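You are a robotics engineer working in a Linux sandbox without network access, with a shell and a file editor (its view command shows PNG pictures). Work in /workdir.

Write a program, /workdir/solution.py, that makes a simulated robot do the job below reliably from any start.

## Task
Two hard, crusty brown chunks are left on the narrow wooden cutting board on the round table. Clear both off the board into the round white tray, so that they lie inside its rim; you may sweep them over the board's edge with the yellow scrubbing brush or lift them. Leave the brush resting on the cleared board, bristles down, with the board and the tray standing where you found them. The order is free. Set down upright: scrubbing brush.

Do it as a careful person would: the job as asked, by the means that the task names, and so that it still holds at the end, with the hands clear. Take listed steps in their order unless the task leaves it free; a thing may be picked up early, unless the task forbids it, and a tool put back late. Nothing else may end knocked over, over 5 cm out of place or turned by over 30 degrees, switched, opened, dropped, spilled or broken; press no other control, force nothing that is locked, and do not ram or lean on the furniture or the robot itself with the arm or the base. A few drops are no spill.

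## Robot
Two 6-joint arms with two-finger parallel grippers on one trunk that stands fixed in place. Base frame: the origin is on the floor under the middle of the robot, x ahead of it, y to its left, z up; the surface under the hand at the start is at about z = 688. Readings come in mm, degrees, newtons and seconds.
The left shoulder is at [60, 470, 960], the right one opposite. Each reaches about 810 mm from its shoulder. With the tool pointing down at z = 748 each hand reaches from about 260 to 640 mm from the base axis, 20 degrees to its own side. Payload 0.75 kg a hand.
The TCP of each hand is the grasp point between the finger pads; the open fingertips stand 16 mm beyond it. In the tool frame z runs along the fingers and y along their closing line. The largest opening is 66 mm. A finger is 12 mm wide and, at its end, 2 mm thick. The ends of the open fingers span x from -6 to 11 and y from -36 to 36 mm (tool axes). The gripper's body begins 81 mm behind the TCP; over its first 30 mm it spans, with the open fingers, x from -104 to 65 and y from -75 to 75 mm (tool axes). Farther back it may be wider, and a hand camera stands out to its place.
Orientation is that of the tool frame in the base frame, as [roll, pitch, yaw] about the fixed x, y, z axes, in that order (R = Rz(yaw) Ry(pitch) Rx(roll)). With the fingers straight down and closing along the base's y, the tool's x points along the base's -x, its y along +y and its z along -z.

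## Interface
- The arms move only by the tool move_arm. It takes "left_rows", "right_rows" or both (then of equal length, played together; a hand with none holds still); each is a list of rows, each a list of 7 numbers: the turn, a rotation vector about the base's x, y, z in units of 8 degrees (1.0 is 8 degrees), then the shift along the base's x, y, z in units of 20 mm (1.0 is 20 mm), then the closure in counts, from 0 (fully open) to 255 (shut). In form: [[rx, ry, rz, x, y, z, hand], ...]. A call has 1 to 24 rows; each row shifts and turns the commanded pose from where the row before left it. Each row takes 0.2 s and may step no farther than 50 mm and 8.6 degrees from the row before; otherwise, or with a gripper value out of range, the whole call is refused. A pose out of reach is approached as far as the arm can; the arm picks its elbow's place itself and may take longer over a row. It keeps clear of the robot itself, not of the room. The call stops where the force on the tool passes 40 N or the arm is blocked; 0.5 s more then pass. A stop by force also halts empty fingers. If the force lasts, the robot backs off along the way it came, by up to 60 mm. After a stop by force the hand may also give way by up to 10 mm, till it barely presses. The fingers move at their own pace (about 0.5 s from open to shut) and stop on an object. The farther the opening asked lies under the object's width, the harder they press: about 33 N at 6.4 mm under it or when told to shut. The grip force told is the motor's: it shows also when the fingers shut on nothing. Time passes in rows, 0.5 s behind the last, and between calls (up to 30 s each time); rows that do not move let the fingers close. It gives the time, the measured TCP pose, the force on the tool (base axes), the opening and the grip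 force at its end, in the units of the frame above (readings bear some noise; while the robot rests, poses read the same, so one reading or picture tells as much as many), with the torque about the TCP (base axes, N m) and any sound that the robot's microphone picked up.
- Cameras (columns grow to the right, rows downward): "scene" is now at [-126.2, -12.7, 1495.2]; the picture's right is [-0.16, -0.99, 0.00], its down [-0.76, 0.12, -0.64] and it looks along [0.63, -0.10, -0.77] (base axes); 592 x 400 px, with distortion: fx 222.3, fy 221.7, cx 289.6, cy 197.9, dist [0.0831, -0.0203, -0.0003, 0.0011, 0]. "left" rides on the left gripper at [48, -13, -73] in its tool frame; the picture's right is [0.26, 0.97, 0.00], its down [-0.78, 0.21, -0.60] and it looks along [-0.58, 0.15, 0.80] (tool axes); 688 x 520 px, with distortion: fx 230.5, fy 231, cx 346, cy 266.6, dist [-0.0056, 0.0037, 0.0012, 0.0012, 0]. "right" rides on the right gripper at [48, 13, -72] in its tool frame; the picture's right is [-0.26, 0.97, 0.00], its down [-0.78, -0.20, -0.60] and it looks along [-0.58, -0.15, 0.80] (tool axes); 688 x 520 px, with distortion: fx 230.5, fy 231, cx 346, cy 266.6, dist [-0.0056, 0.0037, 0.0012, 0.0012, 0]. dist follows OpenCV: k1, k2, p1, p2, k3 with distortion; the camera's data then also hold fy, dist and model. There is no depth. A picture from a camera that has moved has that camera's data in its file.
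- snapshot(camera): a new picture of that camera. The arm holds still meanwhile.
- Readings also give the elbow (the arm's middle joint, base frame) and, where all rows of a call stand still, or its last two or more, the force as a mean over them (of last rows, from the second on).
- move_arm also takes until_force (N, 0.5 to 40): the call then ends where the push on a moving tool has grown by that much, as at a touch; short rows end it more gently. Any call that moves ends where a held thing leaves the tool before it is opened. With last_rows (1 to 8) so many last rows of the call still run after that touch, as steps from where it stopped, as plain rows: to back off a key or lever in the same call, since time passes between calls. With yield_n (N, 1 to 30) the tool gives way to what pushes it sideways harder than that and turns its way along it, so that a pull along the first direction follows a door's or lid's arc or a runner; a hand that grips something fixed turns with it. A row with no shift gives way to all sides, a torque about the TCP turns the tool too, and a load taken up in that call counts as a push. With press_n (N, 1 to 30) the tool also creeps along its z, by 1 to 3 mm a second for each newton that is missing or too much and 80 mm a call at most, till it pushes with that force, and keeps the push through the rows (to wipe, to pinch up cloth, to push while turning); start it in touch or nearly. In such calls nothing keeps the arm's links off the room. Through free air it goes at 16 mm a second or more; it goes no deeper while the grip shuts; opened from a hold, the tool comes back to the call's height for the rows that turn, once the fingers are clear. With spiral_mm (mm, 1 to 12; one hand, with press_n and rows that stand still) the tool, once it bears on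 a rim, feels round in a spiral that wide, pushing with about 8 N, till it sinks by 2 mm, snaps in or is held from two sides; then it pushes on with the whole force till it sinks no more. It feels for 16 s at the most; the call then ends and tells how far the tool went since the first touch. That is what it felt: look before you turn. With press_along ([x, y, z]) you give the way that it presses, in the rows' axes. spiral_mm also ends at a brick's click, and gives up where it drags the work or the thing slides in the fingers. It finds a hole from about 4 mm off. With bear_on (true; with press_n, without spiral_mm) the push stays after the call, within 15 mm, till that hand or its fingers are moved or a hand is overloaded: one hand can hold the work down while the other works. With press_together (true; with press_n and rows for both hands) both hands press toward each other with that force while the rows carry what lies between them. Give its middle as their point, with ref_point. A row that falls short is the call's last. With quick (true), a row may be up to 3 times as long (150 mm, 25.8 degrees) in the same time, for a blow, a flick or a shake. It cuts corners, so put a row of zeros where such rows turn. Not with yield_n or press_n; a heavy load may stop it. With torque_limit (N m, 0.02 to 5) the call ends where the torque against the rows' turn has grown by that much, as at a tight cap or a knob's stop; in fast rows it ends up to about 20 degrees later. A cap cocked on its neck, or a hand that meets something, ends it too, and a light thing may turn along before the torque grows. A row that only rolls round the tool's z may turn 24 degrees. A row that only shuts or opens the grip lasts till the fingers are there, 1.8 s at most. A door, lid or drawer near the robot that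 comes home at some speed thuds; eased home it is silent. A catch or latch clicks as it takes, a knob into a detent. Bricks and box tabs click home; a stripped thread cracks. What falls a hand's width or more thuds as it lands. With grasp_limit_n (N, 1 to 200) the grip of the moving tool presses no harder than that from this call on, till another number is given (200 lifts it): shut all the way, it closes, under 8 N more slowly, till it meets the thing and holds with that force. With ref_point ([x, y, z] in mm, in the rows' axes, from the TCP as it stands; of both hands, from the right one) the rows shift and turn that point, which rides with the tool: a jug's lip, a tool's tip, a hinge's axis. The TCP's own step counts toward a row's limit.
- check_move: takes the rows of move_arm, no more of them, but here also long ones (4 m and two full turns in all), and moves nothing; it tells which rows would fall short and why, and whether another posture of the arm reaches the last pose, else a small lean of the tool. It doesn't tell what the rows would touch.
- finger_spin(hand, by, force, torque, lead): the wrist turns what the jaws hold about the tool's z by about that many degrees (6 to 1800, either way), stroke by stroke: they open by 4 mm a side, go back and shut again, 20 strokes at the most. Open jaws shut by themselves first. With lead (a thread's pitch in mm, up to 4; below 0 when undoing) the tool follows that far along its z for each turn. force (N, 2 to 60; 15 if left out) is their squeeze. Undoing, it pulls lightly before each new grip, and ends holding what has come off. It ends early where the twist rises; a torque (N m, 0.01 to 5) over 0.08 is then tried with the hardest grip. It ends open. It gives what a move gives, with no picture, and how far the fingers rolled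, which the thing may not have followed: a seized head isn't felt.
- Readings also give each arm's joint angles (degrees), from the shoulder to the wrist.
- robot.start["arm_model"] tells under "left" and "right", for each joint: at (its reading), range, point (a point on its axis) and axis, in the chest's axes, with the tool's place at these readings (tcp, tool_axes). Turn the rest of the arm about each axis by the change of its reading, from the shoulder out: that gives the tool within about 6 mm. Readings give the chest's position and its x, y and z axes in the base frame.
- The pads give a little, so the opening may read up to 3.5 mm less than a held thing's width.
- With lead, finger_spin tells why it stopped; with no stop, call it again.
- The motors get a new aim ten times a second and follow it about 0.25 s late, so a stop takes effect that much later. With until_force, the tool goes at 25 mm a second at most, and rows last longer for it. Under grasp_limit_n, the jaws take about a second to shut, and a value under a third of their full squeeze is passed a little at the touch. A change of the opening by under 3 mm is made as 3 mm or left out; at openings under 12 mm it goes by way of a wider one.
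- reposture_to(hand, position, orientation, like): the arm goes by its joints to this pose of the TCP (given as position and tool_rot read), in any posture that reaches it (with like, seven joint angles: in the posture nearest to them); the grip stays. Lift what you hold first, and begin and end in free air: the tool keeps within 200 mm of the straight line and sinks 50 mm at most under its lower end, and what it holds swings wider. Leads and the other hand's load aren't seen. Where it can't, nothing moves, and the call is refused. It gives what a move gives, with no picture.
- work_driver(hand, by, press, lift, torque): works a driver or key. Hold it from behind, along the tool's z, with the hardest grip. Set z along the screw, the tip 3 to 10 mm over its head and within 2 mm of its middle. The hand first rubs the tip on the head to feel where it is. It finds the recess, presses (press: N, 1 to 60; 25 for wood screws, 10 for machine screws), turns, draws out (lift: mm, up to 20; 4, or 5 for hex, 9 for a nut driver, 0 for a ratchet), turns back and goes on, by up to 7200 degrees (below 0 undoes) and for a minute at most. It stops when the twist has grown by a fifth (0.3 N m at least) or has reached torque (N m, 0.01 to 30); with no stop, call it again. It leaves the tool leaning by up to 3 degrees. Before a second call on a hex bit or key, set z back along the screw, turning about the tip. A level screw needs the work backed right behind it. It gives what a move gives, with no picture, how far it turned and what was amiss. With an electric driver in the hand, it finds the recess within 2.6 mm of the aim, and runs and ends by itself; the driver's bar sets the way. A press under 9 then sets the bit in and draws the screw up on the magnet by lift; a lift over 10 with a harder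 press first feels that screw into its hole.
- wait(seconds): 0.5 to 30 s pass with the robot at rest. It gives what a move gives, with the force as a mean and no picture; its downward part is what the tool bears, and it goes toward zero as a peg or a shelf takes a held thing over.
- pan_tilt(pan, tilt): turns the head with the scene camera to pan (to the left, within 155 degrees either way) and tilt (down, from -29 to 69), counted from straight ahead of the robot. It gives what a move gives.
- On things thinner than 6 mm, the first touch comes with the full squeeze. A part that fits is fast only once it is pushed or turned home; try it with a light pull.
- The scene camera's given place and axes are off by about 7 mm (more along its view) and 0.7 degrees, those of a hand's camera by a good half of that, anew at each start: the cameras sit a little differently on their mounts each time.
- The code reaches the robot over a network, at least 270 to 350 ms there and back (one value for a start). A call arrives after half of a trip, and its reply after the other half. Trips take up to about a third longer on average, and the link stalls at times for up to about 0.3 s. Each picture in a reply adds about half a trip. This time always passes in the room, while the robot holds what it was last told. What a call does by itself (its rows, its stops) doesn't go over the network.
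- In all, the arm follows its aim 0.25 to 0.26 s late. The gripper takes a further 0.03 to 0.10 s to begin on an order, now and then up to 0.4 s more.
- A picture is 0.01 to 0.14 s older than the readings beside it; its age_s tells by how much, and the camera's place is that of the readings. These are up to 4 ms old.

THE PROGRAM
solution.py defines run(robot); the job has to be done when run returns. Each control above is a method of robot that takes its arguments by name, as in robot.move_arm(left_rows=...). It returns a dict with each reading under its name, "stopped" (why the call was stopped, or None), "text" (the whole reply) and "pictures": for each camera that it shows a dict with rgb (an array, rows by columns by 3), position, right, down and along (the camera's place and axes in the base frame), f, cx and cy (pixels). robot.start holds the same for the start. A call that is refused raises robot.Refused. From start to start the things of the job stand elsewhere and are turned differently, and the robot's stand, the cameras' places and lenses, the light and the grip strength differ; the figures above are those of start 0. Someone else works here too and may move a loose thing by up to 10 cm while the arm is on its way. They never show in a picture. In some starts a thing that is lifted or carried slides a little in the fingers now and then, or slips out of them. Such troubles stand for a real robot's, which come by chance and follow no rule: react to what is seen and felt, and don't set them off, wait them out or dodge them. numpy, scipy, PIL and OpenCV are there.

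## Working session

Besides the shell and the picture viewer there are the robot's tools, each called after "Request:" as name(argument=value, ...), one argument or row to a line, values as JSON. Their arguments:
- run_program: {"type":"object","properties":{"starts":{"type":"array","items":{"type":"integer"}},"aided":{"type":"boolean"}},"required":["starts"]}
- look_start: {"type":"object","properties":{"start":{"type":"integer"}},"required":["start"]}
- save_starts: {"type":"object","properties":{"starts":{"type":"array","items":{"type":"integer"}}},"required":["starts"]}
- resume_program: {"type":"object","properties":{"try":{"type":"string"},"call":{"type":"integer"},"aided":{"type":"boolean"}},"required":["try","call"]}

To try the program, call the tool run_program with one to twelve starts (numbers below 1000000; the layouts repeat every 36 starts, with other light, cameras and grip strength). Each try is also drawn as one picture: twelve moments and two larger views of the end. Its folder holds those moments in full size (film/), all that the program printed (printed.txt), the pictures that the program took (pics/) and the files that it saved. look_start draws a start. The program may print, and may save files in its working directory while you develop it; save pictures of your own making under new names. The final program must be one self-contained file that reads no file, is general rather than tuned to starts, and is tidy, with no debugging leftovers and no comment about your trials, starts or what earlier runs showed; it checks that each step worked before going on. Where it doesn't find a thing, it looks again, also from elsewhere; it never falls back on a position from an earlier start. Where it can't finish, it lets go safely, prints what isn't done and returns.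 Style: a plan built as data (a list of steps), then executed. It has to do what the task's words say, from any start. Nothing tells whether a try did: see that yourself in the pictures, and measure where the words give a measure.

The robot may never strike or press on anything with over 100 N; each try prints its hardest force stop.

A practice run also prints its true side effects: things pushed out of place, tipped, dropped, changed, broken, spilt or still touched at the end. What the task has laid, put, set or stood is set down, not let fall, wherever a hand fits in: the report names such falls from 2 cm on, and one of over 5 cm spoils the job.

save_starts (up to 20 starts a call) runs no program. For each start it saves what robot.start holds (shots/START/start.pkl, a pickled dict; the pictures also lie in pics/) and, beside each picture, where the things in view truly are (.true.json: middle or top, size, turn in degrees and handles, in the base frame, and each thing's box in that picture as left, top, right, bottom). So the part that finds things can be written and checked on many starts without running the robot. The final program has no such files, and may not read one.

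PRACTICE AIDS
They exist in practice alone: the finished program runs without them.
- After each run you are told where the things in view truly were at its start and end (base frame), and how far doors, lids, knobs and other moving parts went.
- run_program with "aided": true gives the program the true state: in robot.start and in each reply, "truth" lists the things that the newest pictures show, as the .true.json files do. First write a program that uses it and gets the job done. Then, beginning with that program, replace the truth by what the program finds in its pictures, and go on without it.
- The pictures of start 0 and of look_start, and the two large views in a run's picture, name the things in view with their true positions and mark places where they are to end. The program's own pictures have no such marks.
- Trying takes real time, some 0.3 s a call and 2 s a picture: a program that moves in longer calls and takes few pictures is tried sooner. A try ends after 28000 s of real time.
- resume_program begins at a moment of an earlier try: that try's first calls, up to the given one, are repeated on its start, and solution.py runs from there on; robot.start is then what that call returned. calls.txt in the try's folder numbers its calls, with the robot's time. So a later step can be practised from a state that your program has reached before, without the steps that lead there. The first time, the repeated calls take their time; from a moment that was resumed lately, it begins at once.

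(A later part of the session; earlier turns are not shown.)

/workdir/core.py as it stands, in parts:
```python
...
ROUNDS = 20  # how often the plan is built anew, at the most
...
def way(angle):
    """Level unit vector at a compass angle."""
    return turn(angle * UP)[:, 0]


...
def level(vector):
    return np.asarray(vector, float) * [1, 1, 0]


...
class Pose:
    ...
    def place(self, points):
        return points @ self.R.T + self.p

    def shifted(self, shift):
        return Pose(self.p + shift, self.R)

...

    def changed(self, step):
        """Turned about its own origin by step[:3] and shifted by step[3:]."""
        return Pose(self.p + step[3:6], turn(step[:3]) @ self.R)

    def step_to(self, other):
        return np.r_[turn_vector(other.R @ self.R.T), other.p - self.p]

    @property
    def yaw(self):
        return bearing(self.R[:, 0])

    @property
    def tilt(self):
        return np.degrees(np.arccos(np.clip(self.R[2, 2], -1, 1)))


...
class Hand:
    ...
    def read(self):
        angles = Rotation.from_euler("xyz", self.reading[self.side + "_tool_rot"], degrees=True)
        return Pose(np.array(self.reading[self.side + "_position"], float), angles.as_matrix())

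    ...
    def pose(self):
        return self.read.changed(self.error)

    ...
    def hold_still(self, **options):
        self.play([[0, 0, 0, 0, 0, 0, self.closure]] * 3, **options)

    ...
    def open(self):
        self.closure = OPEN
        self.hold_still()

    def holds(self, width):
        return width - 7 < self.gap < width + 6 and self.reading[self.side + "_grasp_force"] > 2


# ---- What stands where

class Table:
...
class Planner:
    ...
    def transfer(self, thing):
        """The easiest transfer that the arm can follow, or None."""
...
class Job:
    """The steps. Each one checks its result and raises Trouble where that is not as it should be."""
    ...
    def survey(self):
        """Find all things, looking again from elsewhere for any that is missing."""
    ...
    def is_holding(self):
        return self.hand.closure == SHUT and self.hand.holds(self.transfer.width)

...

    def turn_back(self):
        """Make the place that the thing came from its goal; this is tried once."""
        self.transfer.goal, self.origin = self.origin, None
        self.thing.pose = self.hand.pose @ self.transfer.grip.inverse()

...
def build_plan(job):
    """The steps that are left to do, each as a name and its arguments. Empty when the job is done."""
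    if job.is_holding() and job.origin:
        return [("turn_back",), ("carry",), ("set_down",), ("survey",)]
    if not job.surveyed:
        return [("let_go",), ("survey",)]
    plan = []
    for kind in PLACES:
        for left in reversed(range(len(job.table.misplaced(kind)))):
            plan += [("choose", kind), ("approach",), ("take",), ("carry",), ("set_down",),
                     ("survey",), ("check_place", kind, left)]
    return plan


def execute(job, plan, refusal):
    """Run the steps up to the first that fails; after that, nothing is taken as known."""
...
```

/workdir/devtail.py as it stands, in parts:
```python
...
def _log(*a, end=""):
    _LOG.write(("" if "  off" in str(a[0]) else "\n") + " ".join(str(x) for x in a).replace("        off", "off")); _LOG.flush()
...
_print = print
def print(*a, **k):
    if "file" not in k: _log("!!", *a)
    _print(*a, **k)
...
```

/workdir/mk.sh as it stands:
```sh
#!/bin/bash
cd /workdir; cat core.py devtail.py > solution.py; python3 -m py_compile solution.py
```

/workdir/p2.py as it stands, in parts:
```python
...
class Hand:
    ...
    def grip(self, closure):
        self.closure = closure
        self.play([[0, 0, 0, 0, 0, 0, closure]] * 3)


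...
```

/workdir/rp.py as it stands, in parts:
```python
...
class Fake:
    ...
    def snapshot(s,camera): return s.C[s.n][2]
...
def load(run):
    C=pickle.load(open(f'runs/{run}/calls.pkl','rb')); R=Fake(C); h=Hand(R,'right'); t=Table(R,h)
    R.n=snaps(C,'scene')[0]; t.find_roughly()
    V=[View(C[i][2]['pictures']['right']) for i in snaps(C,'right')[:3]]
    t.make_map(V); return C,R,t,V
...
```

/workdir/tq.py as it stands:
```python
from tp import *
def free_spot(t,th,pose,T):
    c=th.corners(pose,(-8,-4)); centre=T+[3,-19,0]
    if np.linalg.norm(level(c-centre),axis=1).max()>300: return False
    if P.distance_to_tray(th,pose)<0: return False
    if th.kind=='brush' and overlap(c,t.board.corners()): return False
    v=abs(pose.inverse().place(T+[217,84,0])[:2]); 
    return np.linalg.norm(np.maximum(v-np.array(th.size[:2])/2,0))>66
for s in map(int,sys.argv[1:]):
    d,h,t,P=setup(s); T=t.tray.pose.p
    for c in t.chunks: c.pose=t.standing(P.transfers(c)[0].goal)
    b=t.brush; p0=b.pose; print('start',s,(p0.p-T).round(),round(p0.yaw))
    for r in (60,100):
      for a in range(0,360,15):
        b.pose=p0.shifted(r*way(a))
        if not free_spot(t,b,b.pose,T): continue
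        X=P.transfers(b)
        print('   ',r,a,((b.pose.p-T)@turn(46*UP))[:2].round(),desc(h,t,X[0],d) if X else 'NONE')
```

```bash
cd /workdir && grep -n "" runs/016_start24/dev.txt | sed -n '/choose (.brush/,$p' | cut -c1-200 | head -120
```

```text
136:== choose ('brush',) 
137:   grip [-3.  0. 70.] [-0.44  0.   -0.9 ] tilt 26 goal [331. -65. 710.] 136 slack 48 97
138:== approach  brush(163, 63, 84) p[581.7 -96.2 697.4] yaw -134.2 tilt 0 s 0.99
139:   play#97 5 t154.3 true[ 568.6 -108.4  893.5] lag[-8.5 -5.1 -4.8] Fz0.2 gap65.8/0.1  off [-0.  0.  0. -5. -3. -0.]
140:   play#98 2 t155.6 true[ 576.  -103.4  871.9] lag[-5.6 -3.5 -1.8] Fz4.3 gap65.8/0.1  off [ 1. -0.  0.  3.  2.  3.]
141:   look err [-1.6 -0.9  1.7 -1.8  0.9 -1.5] n 139
142:   refit brush(163, 63, 84) p[583.4 -94.8 697.4] yaw -134.6 tilt 0 s 0.97 [ 0.   0.  -0.4  1.6  1.4  0. ]
143:   play#100 5 t158.6 true[583.9 -97.8 822.7] lag[-5.7 -7.1 -4.5] Fz3.4 gap65.8/0.1  off [-0.  0. -0. -0. -4. -3.]
144:   look err [-1.8 -1.1  1.6 -2.3  1.9 -1.7] n 118
145:   refit brush(163, 63, 84) p[582.4 -95.  697.4] yaw -134.4 tilt 0 s 0.99 [0.  0.  0.1 0.5 1.3 0. ]
146:   play#102 3 t161.1 true[583.9 -93.2 810.2] lag[-5.4 -6.5 -3.7] Fz3.8 gap65.8/0.0  off [-0. -0. -0.  0.  1.  1.]
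147:   look err [-1.9 -1.1  1.6 -2.4  2.  -1.6] n 98
148:   refit brush(163, 63, 84) p[581.7 -95.1 697.4] yaw -134.1 tilt 0 s 0.99 [0.  0.  0.3 0.2 0.8 0. ]
149:   play#104 2 t163.4 true[585.3 -89.4 807.3] lag[-3.4 -2.4  1.2] Fz5.3 gap65.8/0.2  off [ 0. -1.  0.  2.  4.  5.]
150:== take  brush(163, 63, 84) p[581.2 -95.7 697.4] yaw -134.1 tilt 0 s 0.99
151:   play#105 2 t164.9 true[582.2 -93.2 800.2] lag[-4.5 -2.1 -0.9] Fz3.3 gap65.8/0.0  off [ 0.  0.  0. -1.  0. -2.]
152:   play#106 2 t166.1 true[583.8 -93.7 797.4] lag[-4.  -2.3  1.3] Fz6.7 gap65.8/0.1  off [ 0. -0. -0.  1. -0.  2.]
153:   play#107 2 t167.3 true[581.5 -95.8 787.8] lag[-5.8 -4.6 -3.3] Fz3.3 gap65.8/0.1  off [-1.  1. -0. -2. -2. -5.]
154:   play#108 2 t168.5 true[584.  -94.  784.5] lag[-5.1 -5.1 -1.6] Fz4.7 gap65.8/0.1  off [-0. -0. -0.  1. -1.  2.]
155:   play#109 2 t169.8 true[584.8 -93.4 781.3] lag[-3.6 -5.   0.2] Fz5.9 gap65.8/0.1  off [ 0. -0. -0.  2.  0.  2.]
156:   play#110 2 t171.0 true[582.5 -93.3 774.8] lag[-4.4 -4.8 -1.3] Fz3.9 gap65.8/0.1  off [ 0.  0.  0. -1.  0. -2.]
157:   play#111 2 t172.2 true[583.7 -92.6 771. ] lag[-4.  -3.9 -0.1] Fz5.2 gap65.8/0.1  off [0. 0. 0. 0. 1. 1.]
158:   play#112 2 t173.5 true[584.5 -93.4 769. ] lag[-2.8 -3.8  1.5] Fz4.6 gap65.8/0.1  off [ 0. -0. -0.  1.  0.  2.]
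159:   look err [-1.9 -1.3  1.6 -2.7  1.8 -1.4] n 71
160:   refit brush(163, 63, 84) p[580.7 -96.3 697.4] yaw -134.7 tilt 0 s 0.93 [ 0.   0.  -0.6 -0.5 -0.6  0. ]
161:   play#114 3 t179.0 true[583.1 -94.9 764.9] lag[-3.9 -5.1 -2.8] Fz3.0 gap22.3/3.2  
162:   play#115 3 t180.4 true[583.3 -94.8 765. ] lag[-3.7 -5.  -2.7] Fz3.9 gap21.9/24.6  
163:== carry  brush(163, 63, 84) p[581.2 -95.7 697.4] yaw -134.7 tilt 0 s 0.99
164:   play#116 5 t182.3 true[584.3 -92.8 798.4] lag[-10.8  -9.3 -37.9] Fz-10.1 gap22.8/0.6  off [-0.  0. -0.  2.  1. -4.]
165:!! Trouble in carry: the brush is not in the grip
166:== let_go  
167:   play#117 3 t183.9 true[585.6 -91.8 805.7] lag[ -9.5  -8.3 -30.6] Fz-7.2 gap66.0/0.1  
168:   play#118 5 t185.8 true[588.2 -89.1 847.8] lag[ -7.8  -6.2 -34.9] Fz-8.6 gap66.0/0.1  off [ 0. -0.  0.  3.  3.  0.]
169:   play#119 3 t187.2 true[588.6 -88.9 849.2] lag[ -7.4  -6.  -33.5] Fz-7.3 gap66.0/0.1  
170:== survey  
171:   play#120 12 t190.6 true[275.3 -52.7 981.4] lag[ -0.4  -2.9 -19.5] Fz-7.4 gap66.0/0.1  off [ 1. -1.  0.  7.  3. 14.]
172:   look err [-0.9 -0.8  2.  -0.1 -0.8  0.8] n 473
173:   play#122 5 t193.8 true[ 371.2  -88.5 1015.6] lag[-4.9 -1.8 -0.3] Fz-7.5 gap66.0/0.0  off [ 0. -0.  0. -4.  2.  8.]
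174:   look err [-1.1 -0.6  1.8  0.8 -0.2  0.6] n 527
175:   play#124 6 t197.3 true[ 496.1 -163.6  967.1] lag[-2.9 -2.  -8.3] Fz4.1 gap66.0/0.1  off [ 1. -2. -0.  1. -2. 20.]
176:   look err [-1.5 -0.6  1.8 -0.3  0.  -1.1] n 341
177:   found
178:      tray(260, 260, 52) p[458.8  85.1 697.4] yaw 0.0 tilt 0 s 0.96
179:      board(260, 100, 13) p[330.9 -65.  697.4] yaw 135.7 tilt 0 s 0.91
180:      brush(163, 63, 84) p[597.6 -96.8 697.4] yaw -138.5 tilt 0 s 0.98
181:      chunk(70, 50, 35) p[466.8  29.8 703.4] yaw 53.8 tilt 0 s 1.00
182:      chunk(70, 50, 35) p[402.2  78.3 703.4] yaw 53.9 tilt 0 s 0.99 []
183:== choose ('brush',) 
184:   grip [-3.  0. 70.] [-0.44  0.   -0.9 ] tilt 26 goal [331. -65. 710.] 136 slack 36 97
185:== approach  brush(163, 63, 84) p[597.6 -96.8 697.4] yaw -138.5 tilt 0 s 0.98
186:   play#127 6 t202.5 true[ 585.1 -107.   891.8] lag[-6.3 -4.  -6.1] Fz0.9 gap66.0/0.0  off [ 0.  0. -0. -3. -2. -2.]
187:   play#128 2 t203.7 true[ 591.8 -103.6  875.4] lag[-2.8 -2.7  0.4] Fz5.6 gap66.0/0.1  off [ 1. -1. -0.  3.  1.  6.]
188:   look err [-1.5 -0.8  1.6 -1.7  1.3 -1.5] n 123
189:   refit brush(163, 63, 84) p[599.1 -95.7 697.4] yaw -139.1 tilt 0 s 0.96 [ 0.   0.  -0.5  1.5  1.1  0. ]
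190:   play#130 6 t206.9 true[598.3 -98.7 819.5] lag[-4.5 -6.5 -5.5] Fz2.6 gap66.0/0.0  off [-1.  0.  0. -2. -4. -6.]
191:   look err [-1.9 -1.1  1.6 -2.5  2.1 -1.6] n 94
192:   refit brush(163, 63, 84) p[598.  -95.8 697.4] yaw -138.6 tilt 0 s 0.98 [0.  0.  0.4 0.3 1.1 0. ]
193:   play#132 2 t209.3 true[598.3 -93.4 809. ] lag[-5.7 -5.5 -5.8] Fz3.6 gap66.0/0.1  off [-0.  0.  0. -1.  1. -0.]
194:   look err [-2.  -1.2  1.5 -2.7  2.4 -1.4] n 86
195:   refit brush(163, 63, 84) p[597.4 -95.6 697.4] yaw -138.4 tilt 0 s 0.97 [0.  0.  0.2 0.1 0.9 0. ]
196:   play#134 2 t211.6 true[599.3 -91.9 805.1] lag[-5.6 -3.4 -3.2] Fz5.1 gap66.0/0.1  off [ 0. -0.  0.  0.  2.  3.]
197:== take  brush(163, 63, 84) p[596.9 -96.  697.4] yaw -138.4 tilt 0 s 0.98
198:   play#135 2 t212.8 true[600.9 -91.5 803.2] lag[-3.8 -1.  -0.1] Fz5.4 gap66.0/0.1  off [ 0. -1.  0.  2.  2.  3.]
199:   play#136 2 t214.1 true[599.  -93.9 798.2] lag[-3.9 -0.9 -0.1] Fz4.0 gap66.0/0.0  off [ 0.  0. -0. -0.  0.  0.]
200:   play#137 2 t215.3 true[599.2 -94.5 793.3] lag[-3.9 -1.5  0. ] Fz5.0 gap66.0/0.1  off [ 0.  0. -0.  0. -1.  0.]
201:   play#138 2 t216.5 true[599.  -94.7 789.1] lag[-4.  -2.2  0.8] Fz5.2 gap66.0/0.1  off [ 0.  0. -0. -0. -1.  1.]
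202:   play#139 2 t217.8 true[597.5 -95.9 779.8] lag[-5.7 -4.2 -3.5] Fz5.5 gap66.0/0.0  off [-0.  1. -0. -2. -2. -4.]
203:   play#140 2 t219.1 true[599.8 -94.9 774.6] lag[-5.  -5.2 -3.7] Fz5.3 gap66.0/0.0  off [-0. -0.  0.  1. -1. -0.]
204:   play#141 2 t220.3 true[600.8 -94.  772. ] lag[-3.3 -5.2 -1.3] Fz4.8 gap66.0/0.1  off [ 0. -1.  0.  2. -0.  2.]
205:   play#142 2 t221.6 true[598.1 -94.1 765.3] lag[-4.4 -5.4 -3.4] Fz4.2 gap66.0/0.0  off [ 0.  0. -0. -1. -0. -2.]
206:   look err [-2.1 -1.4  1.5 -2.5  2.7 -1.5] n 75
207:   refit brush(163, 63, 84) p[596.6 -96.  697.4] yaw -138.9 tilt 0 s 0.91 [ 0.   0.  -0.4 -0.3 -0.1  0. ]
208:   play#144 3 t226.9 true[598.9 -92.7 764.8] lag[-3.8 -4.3 -3.8] Fz4.4 gap22.3/3.7  
209:   play#145 3 t228.3 true[598.9 -92.6 764.8] lag[-3.8 -4.2 -3.8] Fz4.5 gap21.9/21.5  
210:== carry  brush(163, 63, 84) p[596.8 -95.8 697.4] yaw -138.9 tilt 0 s 0.98
211:   play#146 5 t230.2 true[599.8 -91.8 797.7] lag[-12.3  -8.3 -40.6] Fz-10.1 gap23.7/27.3  off [-0.  0.  0.  0.  2. -4.]
212:   play#147 6 t232.2 true[552.  -87.3 812.8] lag[ -7.6  -7.7 -30.7] Fz-6.9 gap23.7/27.4  off [-1. -1.  0.  5.  1. 11.]
213:   play#148 6 t234.3 true[498.6 -99.2 807. ] lag[ -6.1  -8.2 -26. ] Fz-7.8 gap23.7/27.4  off [-1. -1.  0.  2. -0.  5.]
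214:   play#149 6 t236.4 true[439.2 -97.4 806.6] lag[ -5.4  -7.9 -22.2] Fz-9.3 gap23.7/27.5  off [-1. -1. -0.  1.  0.  5.]
215:   play#150 6 t238.4 true[381.9 -86.9 805.4] lag[-2.5 -7.2  0.2] Fz3.1 gap23.7/27.4  off [-1. -1.  0. -0. -3.  4.]
216:   play#151 6 t240.5 true[335.7 -66.4 804.5] lag[-0.4 -6.   2.9] Fz5.5 gap23.7/27.3  off [ 0. -0.  0.  2.  1.  3.]
217:== set_down  brush(163, 63, 84) p[596.8 -95.8 697.4] yaw -138.9 tilt 0 s 0.98
218:   look err [-1.9  0.   1.8  0.1  2.1  0.8] n 44
219:   play#153 2 t242.9 true[334.1 -64.5 805. ] lag[ 0.2 -2.9  6.1] Fz8.5 gap23.7/27.8  off [ 1. -0. -0.  1.  3.  3.]
220:   play#154 2 t244.2 true[333.2 -67.  800. ] lag[-0.1 -2.3  6.1] Fz7.0 gap23.7/27.8  off [ 0.  0. -0. -0.  1.  0.]
221:   play#155 2 t245.4 true[332.7 -68.2 794.7] lag[-1.  -2.9  5.8] Fz7.1 gap23.7/27.1  off [-0.  0. -0. -1. -1. -0.]
222:   play#156 2 t246.6 true[332.6 -68.4 788.3] lag[-1.9 -3.7  4.4] Fz6.4 gap23.7/27.0  off [-0.  0.  0. -1. -1. -1.]
223:   play#157 2 t247.9 true[333.4 -68.1 785.1] lag[-2.  -4.2  6.2] Fz11.2 gap23.7/26.9  off [-0.  0.  0. -0. -0.  2.]
224:   play#158 2 t249.1 true[334.1 -67.4 785.1] lag[-1.4 -3.9 11.2] Fz16.1 gap23.7/27.0  off [ 0. -0.  0.  1.  0.  5.]
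225:   play#159 2 t250.4 true[335.3 -65.6 784.7] lag[ 0.3 -1.9 15.8] Fz19.3 gap23.7/27.0  off [ 0. -1.  0.  2.  2.  5.]
226:   play#160 3 t252.8 true[335.2 -66.  785.1] lag[ 0.2 -2.3 16.2] Fz0.2 gap66.0/0.2  
227:   play#161 6 t254.9 true[334.7 -60.9 824.7] lag[ -5.8  -9.2 -21.7] Fz-8.5 gap66.0/0.1  off [ 1.  0. -0. -0.  5. -5.]
228:   play#162 4 t256.5 true[309.1 -75.2 886. ] lag[ -2.4  -2.6 -15. ] Fz-4.1 gap66.0/0.0  off [ 1. -0. -0.  3.  7.  7.]
229:== survey  
230:   play#163 17 t260.7 true[267.4 -56.3 981.1] lag[-3.4 -3.1 -1.3] Fz-6.0 gap66.0/0.1  off [-1.  2. -1. -1. -0. 14.]
231:   look err [-0.8 -0.7  2.   0.1 -0.5  0.9] n 464
232:   play#165 5 t264.3 true[ 373.8  -89.8 1007.2] lag[-4.9 -2.7 -1.4] Fz-8.1 gap66.0/0.2  off [ 0.  0.  1. -2.  0. -0.]
233:   look err [-1.1 -0.6  1.9  0.7 -0.3  0.5] n 524
234:   play#167 6 t267.7 true[ 494.9 -160.9  965. ] lag[ -4.3  -0.5 -12.3] Fz2.8 gap66.0/0.0  off [ 1. -2.  0. -1.  1. 18.]
235:   look err [-1.5 -0.6  1.8 -0.3 -0.  -0.9] n 348
236:   found
237:      tray(260, 260, 52) p[458.8  85.  697.4] yaw 0.0 tilt 0 s 0.94
238:      board(260, 100, 13) p[330.9 -64.5 697.4] yaw 135.6 tilt 0 s 0.87
239:      brush(163, 63, 84) p[335.  -66.5 710.4] yaw 136.6 tilt 0 s 0.94
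240:      chunk(70, 50, 35) p[402.2  78.3 703.4] yaw 54.1 tilt 0 s 0.99
241:      chunk(70, 50, 35) p[466.8  29.6 703.4] yaw 53.9 tilt 0 s 0.99 []
242:== check_place ('brush', 0) 
243:!! Done: both chunks lie in the tray and the brush stands on the board.
```

View /workdir/runs/016_start24/film.png

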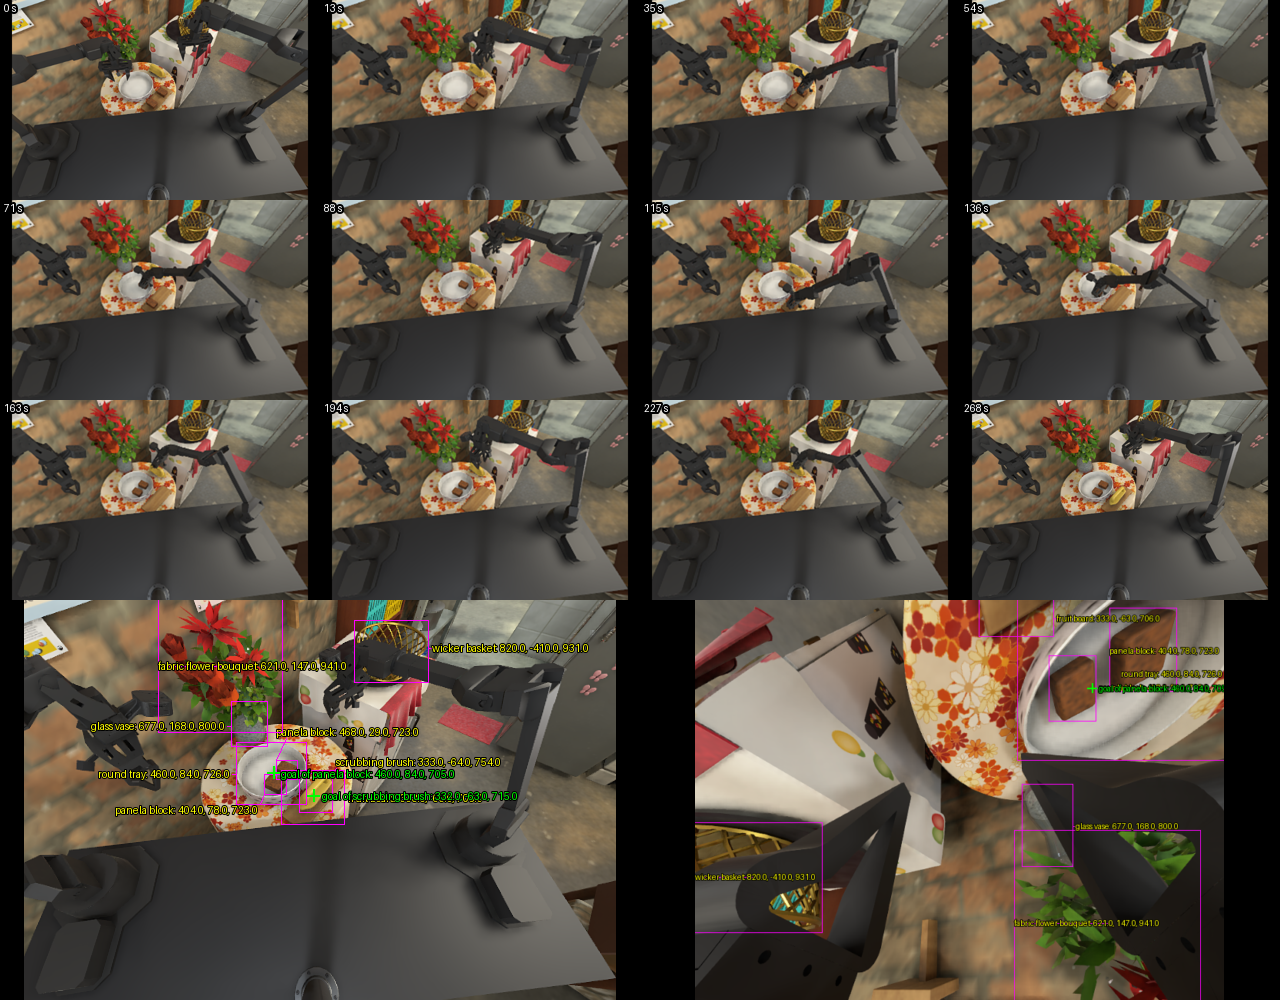

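```bash
cd /workdir && python3 - <<'EOF'
import pickle
c=pickle.load(open('runs/016_start24/calls.pkl','rb'))
for i in (115,116,117):
    n,k,r=c[i]; print(i,n,{a:(b if 'rows' not in a else len(b)) for a,b in k.items()}); print(r['text']); print()
EOF
grep -h -B1 -A4 "Trouble" runs/01[2-6]*/dev.txt | grep -E "Trouble|play" | cut -c1-220 | head -90
```

```text
115 move_arm {'right_rows': 3, 'grasp_limit_n': 25}
clock: 180.4
left_position: [204.8, 289.7, 1078.6]
left_tool_rot: [-177.6, 1.1, 128.6]
left_wrist_force: [-0.4, -0.9, 0.2]
left_mean force: [-0.13, 0.05, 0.14]
left_wrist_torque: [0.02, 0.0, -0.01]
left_finger_gap: 66.0
left_grasp_force: 0.0
left_joint angles: [49.2, -24.7, 0.0, 110.7, 2.4, 93.1, -2.1]
left_elbow: [13.0, 524.0, 1257.1]
right_position: [586.0, -96.6, 766.4]
right_tool_rot: [177.9, 26.4, -137.0]
right_wrist_force: [5.9, 4.5, 3.9]
right_mean force: [-7.3, -5.35, 3.44]
right_wrist_torque: [-0.32, 0.37, 0.07]
right_finger_gap: 21.9
right_grasp_force: 24.6
right_joint angles: [33.4, 57.8, 0.0, 56.7, 9.8, 40.3, -16.3]
right_elbow: [297.9, -312.9, 1070.3]
right joints allow a turn about the tool's z of: [190.0, -160.0]
chest position: [-0.1, -0.0, 960.0]
chest axes: [[1.0, 0.0, 0.0], [0.0, 1.0, 0.0], [0.0, 0.0, 1.0]]
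head pan, tilt: [-6.5, 59.1]

116 move_arm {'right_rows': 5}
clock: 182.3
left_position: [204.8, 289.7, 1078.6]
left_tool_rot: [-177.6, 1.1, 128.6]
left_wrist_force: [-0.3, 0.3, 0.1]
left_wrist_torque: [0.0, -0.01, -0.01]
left_finger_gap: 66.0
left_grasp_force: 0.0
left_joint angles: [49.2, -24.7, 0.0, 110.7, 2.4, 93.1, -2.1]
left_elbow: [13.0, 524.0, 1257.1]
right_position: [587.0, -94.6, 799.8]
right_tool_rot: [177.8, 26.0, -137.2]
right_wrist_force: [-0.4, -0.4, -10.1]
right_wrist_torque: [0.24, -0.27, -0.08]
right_finger_gap: 22.8
right_grasp_force: 0.6
right_joint angles: [33.5, 55.1, 0.0, 55.0, 8.9, 44.9, -14.8]
right_elbow: [293.8, -314.9, 1083.0]
right joints allow a turn about the tool's z of: [190.0, -160.0]
chest position: [-0.1, -0.0, 960.0]
chest axes: [[1.0, 0.0, 0.0], [0.0, 1.0, 0.0], [0.0, 0.0, 1.0]]
head pan, tilt: [-6.5, 59.1]

117 move_arm {'right_rows': 3}
clock: 183.9
left_position: [204.8, 289.8, 1078.6]
left_tool_rot: [-177.6, 1.1, 128.6]
left_wrist_force: [-0.1, -0.3, -0.5]
left_mean force: [0.02, 0.15, 0.1]
left_wrist_torque: [-0.01, 0.03, 0.03]
left_finger_gap: 66.0
left_grasp_force: 0.0
left_joint angles: [49.2, -24.7, 0.0, 110.7, 2.4, 93.1, -2.1]
left_elbow: [13.0, 524.0, 1257.1]
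right_position: [588.3, -93.6, 807.1]
right_tool_rot: [177.9, 26.5, -137.2]
right_wrist_force: [-0.7, -2.5, -7.2]
right_mean force: [1.81, 0.42, -7.87]
right_wrist_torque: [0.27, -0.27, -0.07]
right_finger_gap: 66.0
right_grasp_force: 0.1
right_joint angles: [33.6, 54.5, 0.0, 54.9, 8.8, 45.1, -14.6]
right_elbow: [292.0, -316.3, 1086.1]
right joints allow a turn about the tool's z of: [190.0, -160.0]
chest position: [-0.1, -0.0, 960.0]
chest axes: [[1.0, 0.0, 0.0], [0.0, 1.0, 0.0], [0.0, 0.0, 1.0]]
head pan, tilt: [-6.5, 59.1]

   play#33 5 t51.4 true[ 377.4 -103.7  798.8] lag[ -7.2  -8.4 -18.5] Fz-9.7 gap48.6/0.1  off [ 1. -0.  0.  3.  4.  2.]
!! Trouble: the chunk is not in the grip
   play#34 3 t52.7 true[ 378.1 -102.3  801.5] lag[0. 0. 0.] Fz-1.9 gap30.0/0.1 stopped in row 1 (right hand): the held thing left the tool; the commanded pose is now the measured one 
   play#35 3 t54.8 true[ 378.  -102.2  801.6] lag[-0.1  0.1  0.1] Fz-0.3 gap65.7/0.0  
   play#36 5 t56.6 true[ 379.1 -101.9  847.1] lag[ -2.4  -3.5 -16.1] Fz-9.9 gap65.7/0.1  off [-0. -0. -0.  1.  0. -1.]
!! Trouble: no grip takes the chunk to its place
   play#501 3 t292.1 true[408.1  13.4 856.6] lag[-0.1  0.6 -6.5] Fz0.8 gap66.1/0.1  
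   play#502 3 t293.6 true[408.1  13.4 856.6] lag[-0.1  0.6 -6.5] Fz-0.1 gap66.1/0.2  
   play#503 3 t295.0 true[408.1  13.4 856.6] lag[-0.1  0.6 -6.5] Fz-0.2 gap66.1/0.0  
!! Trouble: no grip takes the chunk to its place
   play#924 3 t479.5 true[ 493.  -166.7  953.9] lag[ 1.4  2.3 -2. ] Fz0.7 gap66.1/0.0  
   play#925 3 t481.1 true[ 493.  -166.7  953.9] lag[ 1.4  2.3 -2. ] Fz0.8 gap66.1/0.1  
   play#926 3 t482.5 true[ 493.  -166.7  953.8] lag[ 1.4  2.3 -2.1] Fz-0.7 gap66.1/0.0  
!! Trouble: no grip takes the chunk to its place
   play#1356 3 t670.4 true[ 493.6 -165.2  957.6] lag[ 0.8  2.4 -1.7] Fz0.0 gap66.1/0.1  
   play#1357 3 t671.8 true[ 493.6 -165.2  957.6] lag[ 0.8  2.4 -1.7] Fz-0.4 gap66.1/0.1  
   play#1358 3 t673.3 true[ 493.6 -165.2  957.6] lag[ 0.8  2.4 -1.7] Fz0.0 gap66.1/0.1  
!! Trouble: no grip takes the chunk to its place
   play#1788 3 t860.9 true[ 493.3 -164.7  956. ] lag[ 2.3  1.5 -2.3] Fz0.4 gap66.1/0.0  
   play#1789 3 t862.4 true[ 493.3 -164.7  956. ] lag[ 2.3  1.5 -2.3] Fz-0.1 gap66.1/0.1  
   play#1790 3 t863.8 true[ 493.3 -164.7  956. ] lag[ 2.3  1.5 -2.3] Fz-0.7 gap66.1/0.1  
!! Trouble: no grip takes the chunk to its place
!! Trouble: no grip takes the chunk to its place
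   play#466 3 t238.3 true[405.5  19.  858.9] lag[-1.5 -4.  -7.6] Fz-0.4 gap65.8/0.1  
   play#467 3 t239.8 true[405.5  19.  859. ] lag[-1.5 -4.  -7.5] Fz0.0 gap65.8/0.0  
   play#468 3 t241.2 true[405.5  19.  859. ] lag[-1.5 -4.  -7.5] Fz0.1 gap65.8/0.0  
!! Trouble: no grip takes the chunk to its place
   play#892 3 t417.8 true[ 489.4 -157.7  956.3] lag[-0.4 -1.1 -5.6] Fz0.2 gap65.8/0.1  
   play#893 3 t419.2 true[ 489.4 -157.7  956.3] lag[-0.4 -1.1 -5.6] Fz-0.2 gap65.8/0.1  
   play#894 3 t420.7 true[ 489.4 -157.7  956.3] lag[-0.4 -1.1 -5.6] Fz-0.7 gap65.8/0.0  
!! Trouble: no grip takes the chunk to its place
   play#1321 3 t599.4 true[ 489.9 -155.1  957.5] lag[-2.4  1.4 -4.4] Fz0.6 gap65.8/0.1  
   play#1322 3 t600.9 true[ 489.9 -155.1  957.5] lag[-2.4  1.4 -4.4] Fz-0.1 gap65.8/0.0  
   play#1323 3 t602.3 true[ 489.9 -155.1  957.5] lag[-2.4  1.4 -4.4] Fz0.3 gap65.8/0.1  
!! Trouble: no grip takes the chunk to its place
   play#1747 3 t780.9 true[ 491.2 -156.6  959.3] lag[-0.9 -0.1 -4.8] Fz-0.7 gap65.8/0.2  
   play#1748 3 t782.3 true[ 491.2 -156.6  959.3] lag[-0.9 -0.1 -4.8] Fz-0.7 gap65.8/0.1  
   play#1749 3 t783.9 true[ 491.2 -156.6  959.3] lag[-0.9 -0.1 -4.8] Fz0.1 gap65.8/0.1  
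!! Trouble: no grip takes the chunk to its place
   play#2176 3 t966.0 true[ 491.4 -156.8  954.4] lag[ 1.4 -0.1 -6.6] Fz0.7 gap65.8/0.0  
   play#2177 3 t967.6 true[ 491.4 -156.8  954.4] lag[ 1.4 -0.1 -6.6] Fz-0.1 gap65.8/0.0  
   play#2178 3 t969.1 true[ 491.4 -156.8  954.4] lag[ 1.4 -0.1 -6.6] Fz0.8 gap65.8/0.0  
!! Trouble: no grip takes the chunk to its place
   play#32 5 t54.5 true[ 330.5 -117.8  799.2] lag[0. 0. 0.] Fz0.9 gap22.1/0.1 stopped in row 5 (right hand): the held thing left the tool; the commanded pose is now the measured one 
!! Trouble: the right arm was stopped (stopped in row 5 (right hand): the held thing left the tool; the commanded pose is now the measured one)
   play#33 3 t56.4 true[ 330.7 -116.9  799.4] lag[0.2 0.9 0.2] Fz-0.5 gap66.0/0.0  
   play#34 5 t58.2 true[ 330.2 -116.2  844.3] lag[ -3.3  -2.5 -13.8] Fz-10.3 gap66.0/0.0  off [ 0. -0.  1. -0.  1. -0.]
   play#35 3 t59.6 true[ 330.6 -115.7  845.5] lag[ -2.9  -2.  -12.6] Fz-9.6 gap66.0/0.0  
   play#61 5 t102.3 true[ 415.8 -205.6  796.9] lag[0. 0. 0.] Fz0.4 gap27.1/0.1 stopped in row 5 (right hand): the held thing left the tool; the commanded pose is now the measured one 
!! Trouble: the right arm was stopped (stopped in row 5 (right hand): the held thing left the tool; the commanded pose is now the measured one)
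   play#62 3 t103.9 true[ 415.8 -205.5  796.9] lag[0.  0.1 0. ] Fz-0.1 gap66.0/0.1  
   play#63 5 t105.7 true[ 415.8 -204.6  846.6] lag[ -4.2  -2.1 -11.9] Fz-9.5 gap66.0/0.1  off [ 0. -0.  0.  0.  1.  2.]
   play#64 3 t107.2 true[ 416.3 -204.5  847.2] lag[ -3.7  -2.  -11.3] Fz-9.2 gap66.0/0.1  
   play#68 5 t108.1 true[293.5 -17.6 800.3] lag[0. 0. 0.] Fz1.6 gap34.0/0.1 stopped in row 5 (right hand): the held thing left the tool; the commanded pose is now the measured one 
!! Trouble: the right arm was stopped (stopped in row 5 (right hand): the held thing left the tool; the commanded pose is now the measured one)
   play#69 3 t109.7 true[294.3 -18.1 800.2] lag[ 0.8 -0.5 -0.1] Fz0.3 gap66.0/0.1  
   play#70 5 t111.6 true[293.8 -16.7 848. ] lag[ -1.9  -3.9 -15.1] Fz-9.8 gap66.0/0.0  off [ 0.  0.  0. -0.  1.  1.]
   play#71 3 t113.0 true[294.  -15.9 848.9] lag[ -1.7  -3.1 -14.2] Fz-10.2 gap66.0/0.1  
!! Trouble: the chunk is no longer where it was
   play#58 3 t89.9 true[345.8 -95.6 801.5] lag[-2.7 -3.   1.7] Fz5.1 gap65.5/0.0  
   play#59 6 t91.9 true[347.4 -92.5 853.4] lag[ -4.5  -7.6 -17. ] Fz-9.1 gap65.5/0.0  off [ 1. -0.  0.  2.  3.  3.]
   play#60 3 t93.3 true[347.3 -91.9 854.1] lag[ -4.6  -7.  -16.3] Fz-9.2 gap65.5/0.1  
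   play#86 5 t134.7 true[363.4 -95.8 798.5] lag[ -8.7  -9.3 -21.5] Fz-9.4 gap48.6/0.1  off [-0.  0. -0. -1.  0. -3.]
!! Trouble: the chunk is not in the grip
   play#87 3 t136.3 true[363.8 -95.  801.4] lag[ -8.3  -8.5 -18.6] Fz-9.8 gap65.8/0.1  
   play#88 6 t138.3 true[366.7 -92.  852.6] lag[ -6.1  -6.3 -20. ] Fz-9.8 gap65.8/0.1  off [ 0. -0.  0.  3.  3.  2.]
   play#89 3 t139.7 true[367.1 -91.6 853.5] lag[ -5.7  -5.9 -19.1] Fz-8.7 gap65.8/0.0  
!! Trouble: the brush is no longer where it was
   play#143 3 t224.6 true[ 620.8 -192.2  826.6] lag[-5.6 -0.6 -5. ] Fz2.0 gap66.1/0.0  
   play#144 4 t226.2 true[ 622.3 -191.5  842.6] lag[ -8.9  -1.8 -35.4] Fz-8.0 gap66.1/0.1  off [-0.  0.  0.  2.  1. -8.]
   play#145 3 t227.6 true[ 622.7 -191.4  843.8] lag[ -8.5  -1.7 -34.2] Fz-8.7 gap66.1/0.1  
   play#66 5 t107.2 true[336.8 -57.5 802.5] lag[0. 0. 0.] Fz-1.2 gap30.2/0.1 stopped in row 5 (right hand): the held thing left the tool; the commanded pose is now the measured one 
!! Trouble: the right arm was stopped (stopped in row 5 (right hand): the held thing left the tool; the commanded pose is now the measured one)
   play#67 3 t109.3 true[337.1 -57.9 802.5] lag[ 0.3 -0.4  0. ] Fz0.0 gap65.9/0.0  
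   play#68 5 t111.2 true[337.3 -56.6 849.1] lag[ -2.4  -3.6 -16. ] Fz-9.6 gap65.9/0.0  off [ 0. -0.  0.  0.  1. -0.]
   play#69 3 t112.7 true[337.1 -56.3 850.5] lag[ -2.6  -3.3 -14.6] Fz-9.0 gap65.9/0.1  
   play#10 6 t16.5 true[ 461.6 -197.9  961.4] lag[-0.2  1.4  5.3] Fz7.2 gap66.0/0.0  off [ 2. -3.  0.  2.  2. 23.]
!! Trouble: the fingertips do not show clearly
   play#12 3 t18.6 true[ 462.4 -198.   959.9] lag[0.6 1.3 3.8] Fz5.4 gap66.0/0.2  
   play#13 3 t20.1 true[ 462.3 -198.2  959.4] lag[0.5 1.1 3.3] Fz5.1 gap66.0/0.0  
   play#21 6 t32.8 true[ 457.3 -198.   965.4] lag[-2.  -0.6  6.6] Fz7.9 gap66.0/0.0  off [ 2. -3.  0. -3.  1. 27.]
!! Trouble: the fingertips do not show clearly
   play#23 3 t35.0 true[ 457.6 -198.8  964.1] lag[-1.7 -1.4  5.3] Fz5.1 gap66.0/0.1  
   play#24 3 t36.5 true[ 457.5 -199.   963.6] lag[-1.8 -1.6  4.8] Fz5.2 gap66.0/0.1  
   play#32 6 t49.4 true[ 460.6 -199.4  966. ] lag[-2.7  0.   5.2] Fz6.2 gap66.0/0.1  off [ 2. -3.  0.  1.  0. 28.]
!! Trouble: the fingertips do not show clearly
   play#34 3 t51.5 true[ 460.6 -199.7  964.5] lag[-2.7 -0.3  3.7] Fz5.8 gap66.0/0.0  
   play#35 3 t53.0 true[ 460.5 -199.9  964. ] lag[-2.8 -0.5  3.2] Fz5.4 gap66.0/0.0  
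   play#43 6 t65.6 true[ 461.3 -200.3  959.1] lag[-2.2 -2.2  0.4] Fz5.0 gap66.0/0.0  off [ 1. -2.  0.  1. -1. 21.]
!! Trouble: the fingertips do not show clearly
```

```bash
cd /workdir && ls runs/016_start24/ runs/016_start24/film; cat runs/016_start24/calls.txt | sed -n 112,122p | cut -c1-250
```

```text
runs/016_start24/:
calls.pkl
calls.txt
dev.txt
film
film.png
pics
printed.txt
solution.py

runs/016_start24/film:
00_0s.png
01_13s.png
02_35s.png
03_54s.png
04_71s.png
05_88s.png
06_115s.png
07_136s.png
08_163s.png
09_194s.png
10_227s.png
11_268s.png
112 173.5 s move_arm
113 173.8 s snapshot
114 179.0 s move_arm
115 180.4 s move_arm
116 182.3 s move_arm
117 183.9 s move_arm
118 185.8 s move_arm
119 187.2 s move_arm
120 190.6 s move_arm
121 190.9 s snapshot
122 193.8 s move_arm
```

```bash
cd /workdir && cat > solution.py <<'EOF'
def run(robot):
    p = robot.snapshot(camera="right")
    for i in range(3):
        r = robot.move_arm(right_rows=[[0,0,0,0,0,0,255]]*2)
        print(r["clock"], r["right_finger_gap"], r["right_grasp_force"], r["stopped"], r["right_position"])
    robot.snapshot(camera="right")
EOF
```

```text
(no output)
```

Request:
resume_program(
  try="016_start24",
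  call=116,
)

```text
start 24: the program ran to its end; ended at 187 s after 5 calls; force stops 0; side effects: wash brush is still touched; picture: runs/017_start24/film.png
truly, at the start (base frame, mm): panela block middle [375.0, -106.0, 730.0], turned -135.0 degrees; coffee tray top [460.0, 84.0, 705.0], turned -135.0 degrees; panela block middle [290.0, -21.0, 730.0], turned -135.0 degrees; scrubbing brush middle [582.0, -96.0, 741.0], turned -135.0 degrees; fruit board middle [332.0, -64.0, 706.0], turned -45.0 degrees; round tray middle [460.0, 84.0, 726.0], turned -135.0 degrees; fabric flower bouquet middle [621.0, 147.0, 941.0], turned -134.0 degrees; glass vase middle [677.0, 168.0, 800.0], turned -135.0 degrees
truly, at the end (base frame, mm): panela block middle [468.0, 29.0, 723.0], turned -126.0 degrees; coffee tray top [460.0, 84.0, 705.0], turned -135.0 degrees; panela block middle [404.0, 78.0, 723.0], turned -126.0 degrees; scrubbing brush middle [591.0, -93.0, 771.0], turned -134.0 degrees; fruit board middle [332.0, -63.0, 706.0], turned -45.0 degrees; round tray middle [460.0, 84.0, 726.0], turned -135.0 degrees; glass vase middle [677.0, 168.0, 800.0], turned -135.0 degrees; fabric flower bouquet middle [621.0, 147.0, 941.0], turned -134.0 degrees; wicker basket middle [820.0, -410.0, 931.0], turned -135.0 degrees; serving platter middle [887.0, -385.0, 868.0], turned -135.0 degrees
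184.0 23.2 29.4 None [587.2, -93.9, 801.3]
185.2 23.2 29.3 None [587.3, -94.1, 802.1]
186.5 23.2 29.3 None [587.6, -93.7, 802.9]
```

```bash
cd /workdir && python3 - <<'EOF'
s = open('core.py').read()
s = s.replace('''    def holds(self, width):
        return width - 7 < self.gap < width + 6 and self.reading[self.side + "_grasp_force"] > 2
''', '''    def holds(self, width):
        """Whether the fingers squeeze something this wide. Their force dips while it slides, so then it is read again."""
        if not self.squeezes:
            self.hold_still()
        return self.squeezes and width - 7 < self.gap < width + 6
''')
s = s.replace('''    @property
    def lag(self):
''', '''    @property
    def squeezes(self):
        return self.reading[self.side + "_grasp_force"] > 2

    @property
    def lag(self):
''')
s = s.replace('''    def turn_back(self):
''', '''    def is_stranded(self):
        """Whether a thing is held away from the place where it was taken, and may still be brought back there."""
        if not (self.origin and self.is_holding()):
            return False
        return np.linalg.norm(level(self.hand.pose.p - self.origin.place(self.transfer.grip.p))) > 20

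    def turn_back(self):
''')
s = s.replace("    if job.is_holding() and job.origin:\n", "    if job.is_stranded():\n")
open('core.py','w').write(s)
EOF
./mk.sh; python3 tq.py 21 19 25 2>&1 | cut -c1-140
```

```text
start 21 [ 122. -180.    0.] -135
    60 0 [  -3. -256.] [brush grip 44/33/c0 rel 44 at [-195.  -11.] sl 42,96 b 23,71 bq 50]
    60 15 [   7. -244.] [brush grip 44/33/c0 rel 44 at [-195.  -11.] sl 39,96 b 23,71 bq 40]
    60 30 [  13. -229.] [brush grip 44/33/c0 rel 44 at [-195.  -11.] sl 39,96 b 23,71 bq 34]
    60 45 [  15. -214.] [brush grip 44/33/c0 rel 44 at [-195.  -11.] sl 43,96 b 21,71 bq 32]
    60 60 [  13. -198.] [brush grip 38/33/c0 rel 38 at [-195.  -11.] sl 37,102 b 30,67 bq 20]
    60 75 [   8. -184.] [brush grip 39/15/c-8 rel 39 at [-195.  -11.] sl 36,86 b 28,75 bq 7]
    60 90 [  -2. -171.] [brush grip 38/15/c0 rel 38 at [-195.  -11.] sl 43,107 b 28,64 bq 17]
    60 105 [ -14. -161.] [brush grip 26/33/c0 rel 26 at [-195.  -11.] sl 42,112 b 42,61 bq 16]
    60 165 [ -74. -160.] [brush grip 20/-3/c0 rel 20 at [-195.  -11.] sl 46,122 b 48,56 bq 26]
    60 180 [ -86. -170.] [brush grip 14/-3/c0 rel 14 at [-195.  -11.] sl 36,124 b 57,55 bq 25]
    60 195 [ -96. -182.] [brush grip 14/-3/c0 rel 14 at [-195.  -11.] sl 42,124 b 55,55 bq 34]
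    60 210 [-102. -196.] [brush grip 14/-3/c0 rel 14 at [-195.  -11.] sl 43,124 b 55,55 bq 41]
    60 225 [-105. -212.] [brush grip 14/-3/c0 rel 14 at [-195.  -11.] sl 39,124 b 56,55 bq 43]
    60 240 [-103. -227.] [brush grip 20/-3/c0 rel 20 at [-195.  -11.] sl 50,122 b 48,56 bq 55]
    60 255 [ -97. -242.] [brush grip 20/-3/c0 rel 20 at [-195.  -11.] sl 39,122 b 51,56 bq 49]
    60 330 [ -30. -271.] [brush grip 39/15/c-8 rel 39 at [-195.  -11.] sl 40,86 b 28,75 bq 45]
    60 345 [ -16. -265.] [brush grip 38/33/c0 rel 38 at [-195.  -11.] sl 36,102 b 32,67 bq 49]
    100 30 [  51. -240.] [brush grip 56/33/c0 rel 56 at [-195.  -11.] sl 21,84 b 13,81 bq 1]
    100 45 [  55. -215.] [brush grip 56/33/c0 rel 56 at [-195.  -11.] sl 27,84 b 10,81 bq -3]
    100 60 [  52. -189.] [brush grip 50/33/c-8 rel 50 at [-195.  -11.] sl 35,73 b 14,84 bq 1]
    100 75 [  43. -164.] [brush grip 50/33/c8 rel 50 at [-195.  -11.] sl 41,107 b 14,66 bq 11]
    100 210 [-141. -185.] [brush grip 14/-3/c0 rel 14 at [-195.  -11.] sl 83,124 b 47,55 bq 79]
start 19 [ 123. -180.    0.] -135
    60 0 [  -2. -257.] [brush grip 38/15/c0 rel 38 at [-194.    3.] sl 32,92 b 32,71 bq 18]
    60 15 [   7. -244.] [brush grip 38/33/c0 rel 38 at [-194.    3.] sl 44,85 b 28,73 bq 26]
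    60 30 [  14. -230.] [brush grip 38/33/c0 rel 38 at [-194.    3.] sl 43,85 b 28,73 bq 20]
    60 45 [  16. -215.] [brush grip 38/33/c0 rel 38 at [-194.    3.] sl 45,85 b 27,73 bq 17]
    60 60 [  14. -199.] [brush grip 38/15/c0 rel 38 at [-194.    3.] sl 34,92 b 30,71 bq 1]
    60 75 [   8. -184.] [brush grip 38/15/c0 rel 38 at [-194.    3.] sl 43,92 b 27,71 bq 7]
    60 90 [  -1. -172.] [brush grip 32/15/c0 rel 32 at [-194.    3.] sl 39,98 b 35,67 bq 1]
    60 105 [ -13. -162.] [brush grip 26/33/c0 rel 26 at [-194.    3.] sl 53,98 b 39,66 bq 16]
    60 165 [ -73. -161.] [brush grip 14/-3/c0 rel 14 at [-194.    3.] sl 38,117 b 56,58 bq 11]
    60 180 [ -86. -170.] [brush grip 14/-3/c0 rel 14 at [-194.    3.] sl 49,117 b 53,58 bq 24]
    60 195 [ -95. -183.] [brush grip 14/-3/c0 rel 14 at [-194.    3.] sl 55,117 b 52,58 bq 34]
    60 210 [-102. -197.] [brush grip 14/-3/c0 rel 14 at [-194.    3.] sl 58,117 b 51,58 bq 40]
    60 225 [-104. -212.] [brush grip 14/-3/c0 rel 14 at [-194.    3.] sl 55,117 b 52,58 bq 42]
    60 240 [-102. -228.] [brush grip 14/-3/c0 rel 14 at [-194.    3.] sl 49,117 b 54,58 bq 40]
    60 255 [ -97. -243.] [brush grip 14/-3/c0 rel 14 at [-194.    3.] sl 39,117 b 56,58 bq 35]
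    60 330 [ -30. -272.] [brush grip 32/15/c0 rel 32 at [-194.    3.] sl 36,98 b 38,67 bq 29]
    60 345 [ -15. -266.] [brush grip 38/15/c0 rel 38 at [-194.    3.] sl 40,92 b 29,71 bq 30]
    100 30 [  52. -241.] [brush grip 50/33/c-8 rel 50 at [-194.    3.] sl 34,55 b 14,92 bq 1]
    100 45 [  56. -215.] [brush grip 50/33/c0 rel 50 at [-194.    3.] sl 33,71 b 16,84 bq -3]
    100 60 [  53. -189.] [brush grip 50/33/c0 rel 50 at [-194.    3.] sl 43,71 b 12,84 bq 0]
    100 75 [  43. -165.] [brush grip 45/33/c8 rel 45 at [-194.    3.] sl 41,96 b 21,69 bq 4]
    100 210 [-140. -186.] [brush grip 14/-3/c0 rel 14 at [-194.    3.] sl 98,117 b 43,58 bq 78]
start 25 [ 122. -180.    0.] -135
    60 0 [  -3. -256.] [brush grip 32/15/c0 rel 32 at [-194.   20.] sl 79,125 b 27,67 bq 5]
    60 15 [   7. -244.] [brush grip 32/15/c0 rel 32 at [-194.   20.] sl 73,125 b 28,67 bq -7]
    60 30 [  13. -229.] [brush grip 38/15/c0 rel 38 at [-194.   20.] sl 87,117 b 18,71 bq 2]
    60 45 [  15. -214.] [brush grip 38/15/c0 rel 38 at [-194.   20.] sl 89,117 b 17,71 bq -1]
    60 60 [  13. -198.] [brush grip 38/15/c0 rel 38 at [-194.   20.] sl 93,117 b 16,71 bq 1]
    60 75 [   8. -184.] [brush grip 38/15/c0 rel 38 at [-194.   20.] sl 102,117 b 14,71 bq 7]
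    60 90 [  -2. -171.] [brush grip 32/15/c0 rel 32 at [-194.   20.] sl 97,125 b 23,67 bq 1]
    60 105 [ -14. -161.] [brush grip 33/-3/c8 rel 33 at [-194.   20.] sl 89,154 b 25,55 bq -5]
    60 165 [ -74. -160.] [brush grip 14/-3/c0 rel 14 at [-194.   20.] sl 95,153 b 44,54 bq 11]
    60 180 [ -86. -170.] [brush grip 14/-3/c0 rel 14 at [-194.   20.] sl 106,153 b 42,54 bq 24]
    60 195 [ -96. -182.] [brush grip 14/-3/c0 rel 14 at [-194.   20.] sl 114,153 b 40,54 bq 34]
    60 210 [-102. -196.] [brush grip 14/-3/c0 rel 14 at [-194.   20.] sl 117,153 b 40,54 bq 40]
    60 225 [-105. -212.] [brush grip 14/-3/c0 rel 14 at [-194.   20.] sl 116,153 b 40,54 bq 42]
    60 240 [-103. -227.] [brush grip 14/-3/c0 rel 14 at [-194.   20.] sl 111,153 b 41,54 bq 40]
    60 255 [ -97. -242.] [brush grip 14/-3/c0 rel 14 at [-194.   20.] sl 101,153 b 43,54 bq 35]
    60 330 [ -30. -271.] [brush grip 26/-3/c0 rel 26 at [-194.   20.] sl 66,140 b 37,61 bq 1]
    60 345 [ -16. -265.] [brush grip 32/-3/c0 rel 32 at [-194.   20.] sl 71,133 b 28,65 bq -1]
    100 30 [  51. -240.] [brush grip 44/33/c0 rel 44 at [-194.   20.] sl 79,99 b 12,80 bq -5]
    100 45 [  55. -215.] [brush grip 44/33/c0 rel 44 at [-194.   20.] sl 81,99 b 11,80 bq -9]
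    100 60 [  52. -189.] [brush grip 44/33/c0 rel 44 at [-194.   20.] sl 89,99 b 9,80 bq -6]
    100 75 [  43. -164.] [brush grip 39/33/c8 rel 39 at [-194.   20.] sl 85,126 b 18,66 bq -10]
    100 210 [-141. -185.] [brush grip 14/-3/c0 rel 14 at [-194.   20.] sl 157,153 b 34,54 bq 78]
```

```bash
cd /workdir && cat > devfar.py <<'EOF'

# ---- dev: first put the brush far out
_run0 = _run
def _run(robot):
    job = Job(robot)
    job.survey()
    rng = np.random.default_rng(int(abs(sum(robot.start["left_position"]) * 1000)))
    a = rng.choice([30, 45, 60, 75])
    goal = job.table.brush.pose.shifted(100 * way(a))
    job.planner.board_goals = lambda brush: [(0, goal)]
    _log("FAR", a, goal.p.round())
    _print("FAR", a, goal.p.round())
    for attempt in range(3):
        execute(job, [("choose", "brush"), ("approach",), ("take",), ("carry",), ("set_down",), ("survey",)], robot.Refused)
        if job.surveyed: break
        execute(job, [("let_go",), ("survey",)], robot.Refused)
    del job.planner.board_goals
    _log("NORMAL")
    for _ in range(ROUNDS):
        execute(job, build_plan(job), robot.Refused)
        if not build_plan(job):
            print("Done"); return
    print("Not done", job.undone)
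EOF
cat core.py devtail.py devfar.py > solution.py; python3 -m py_compile solution.py
```

```text
(no output)
```

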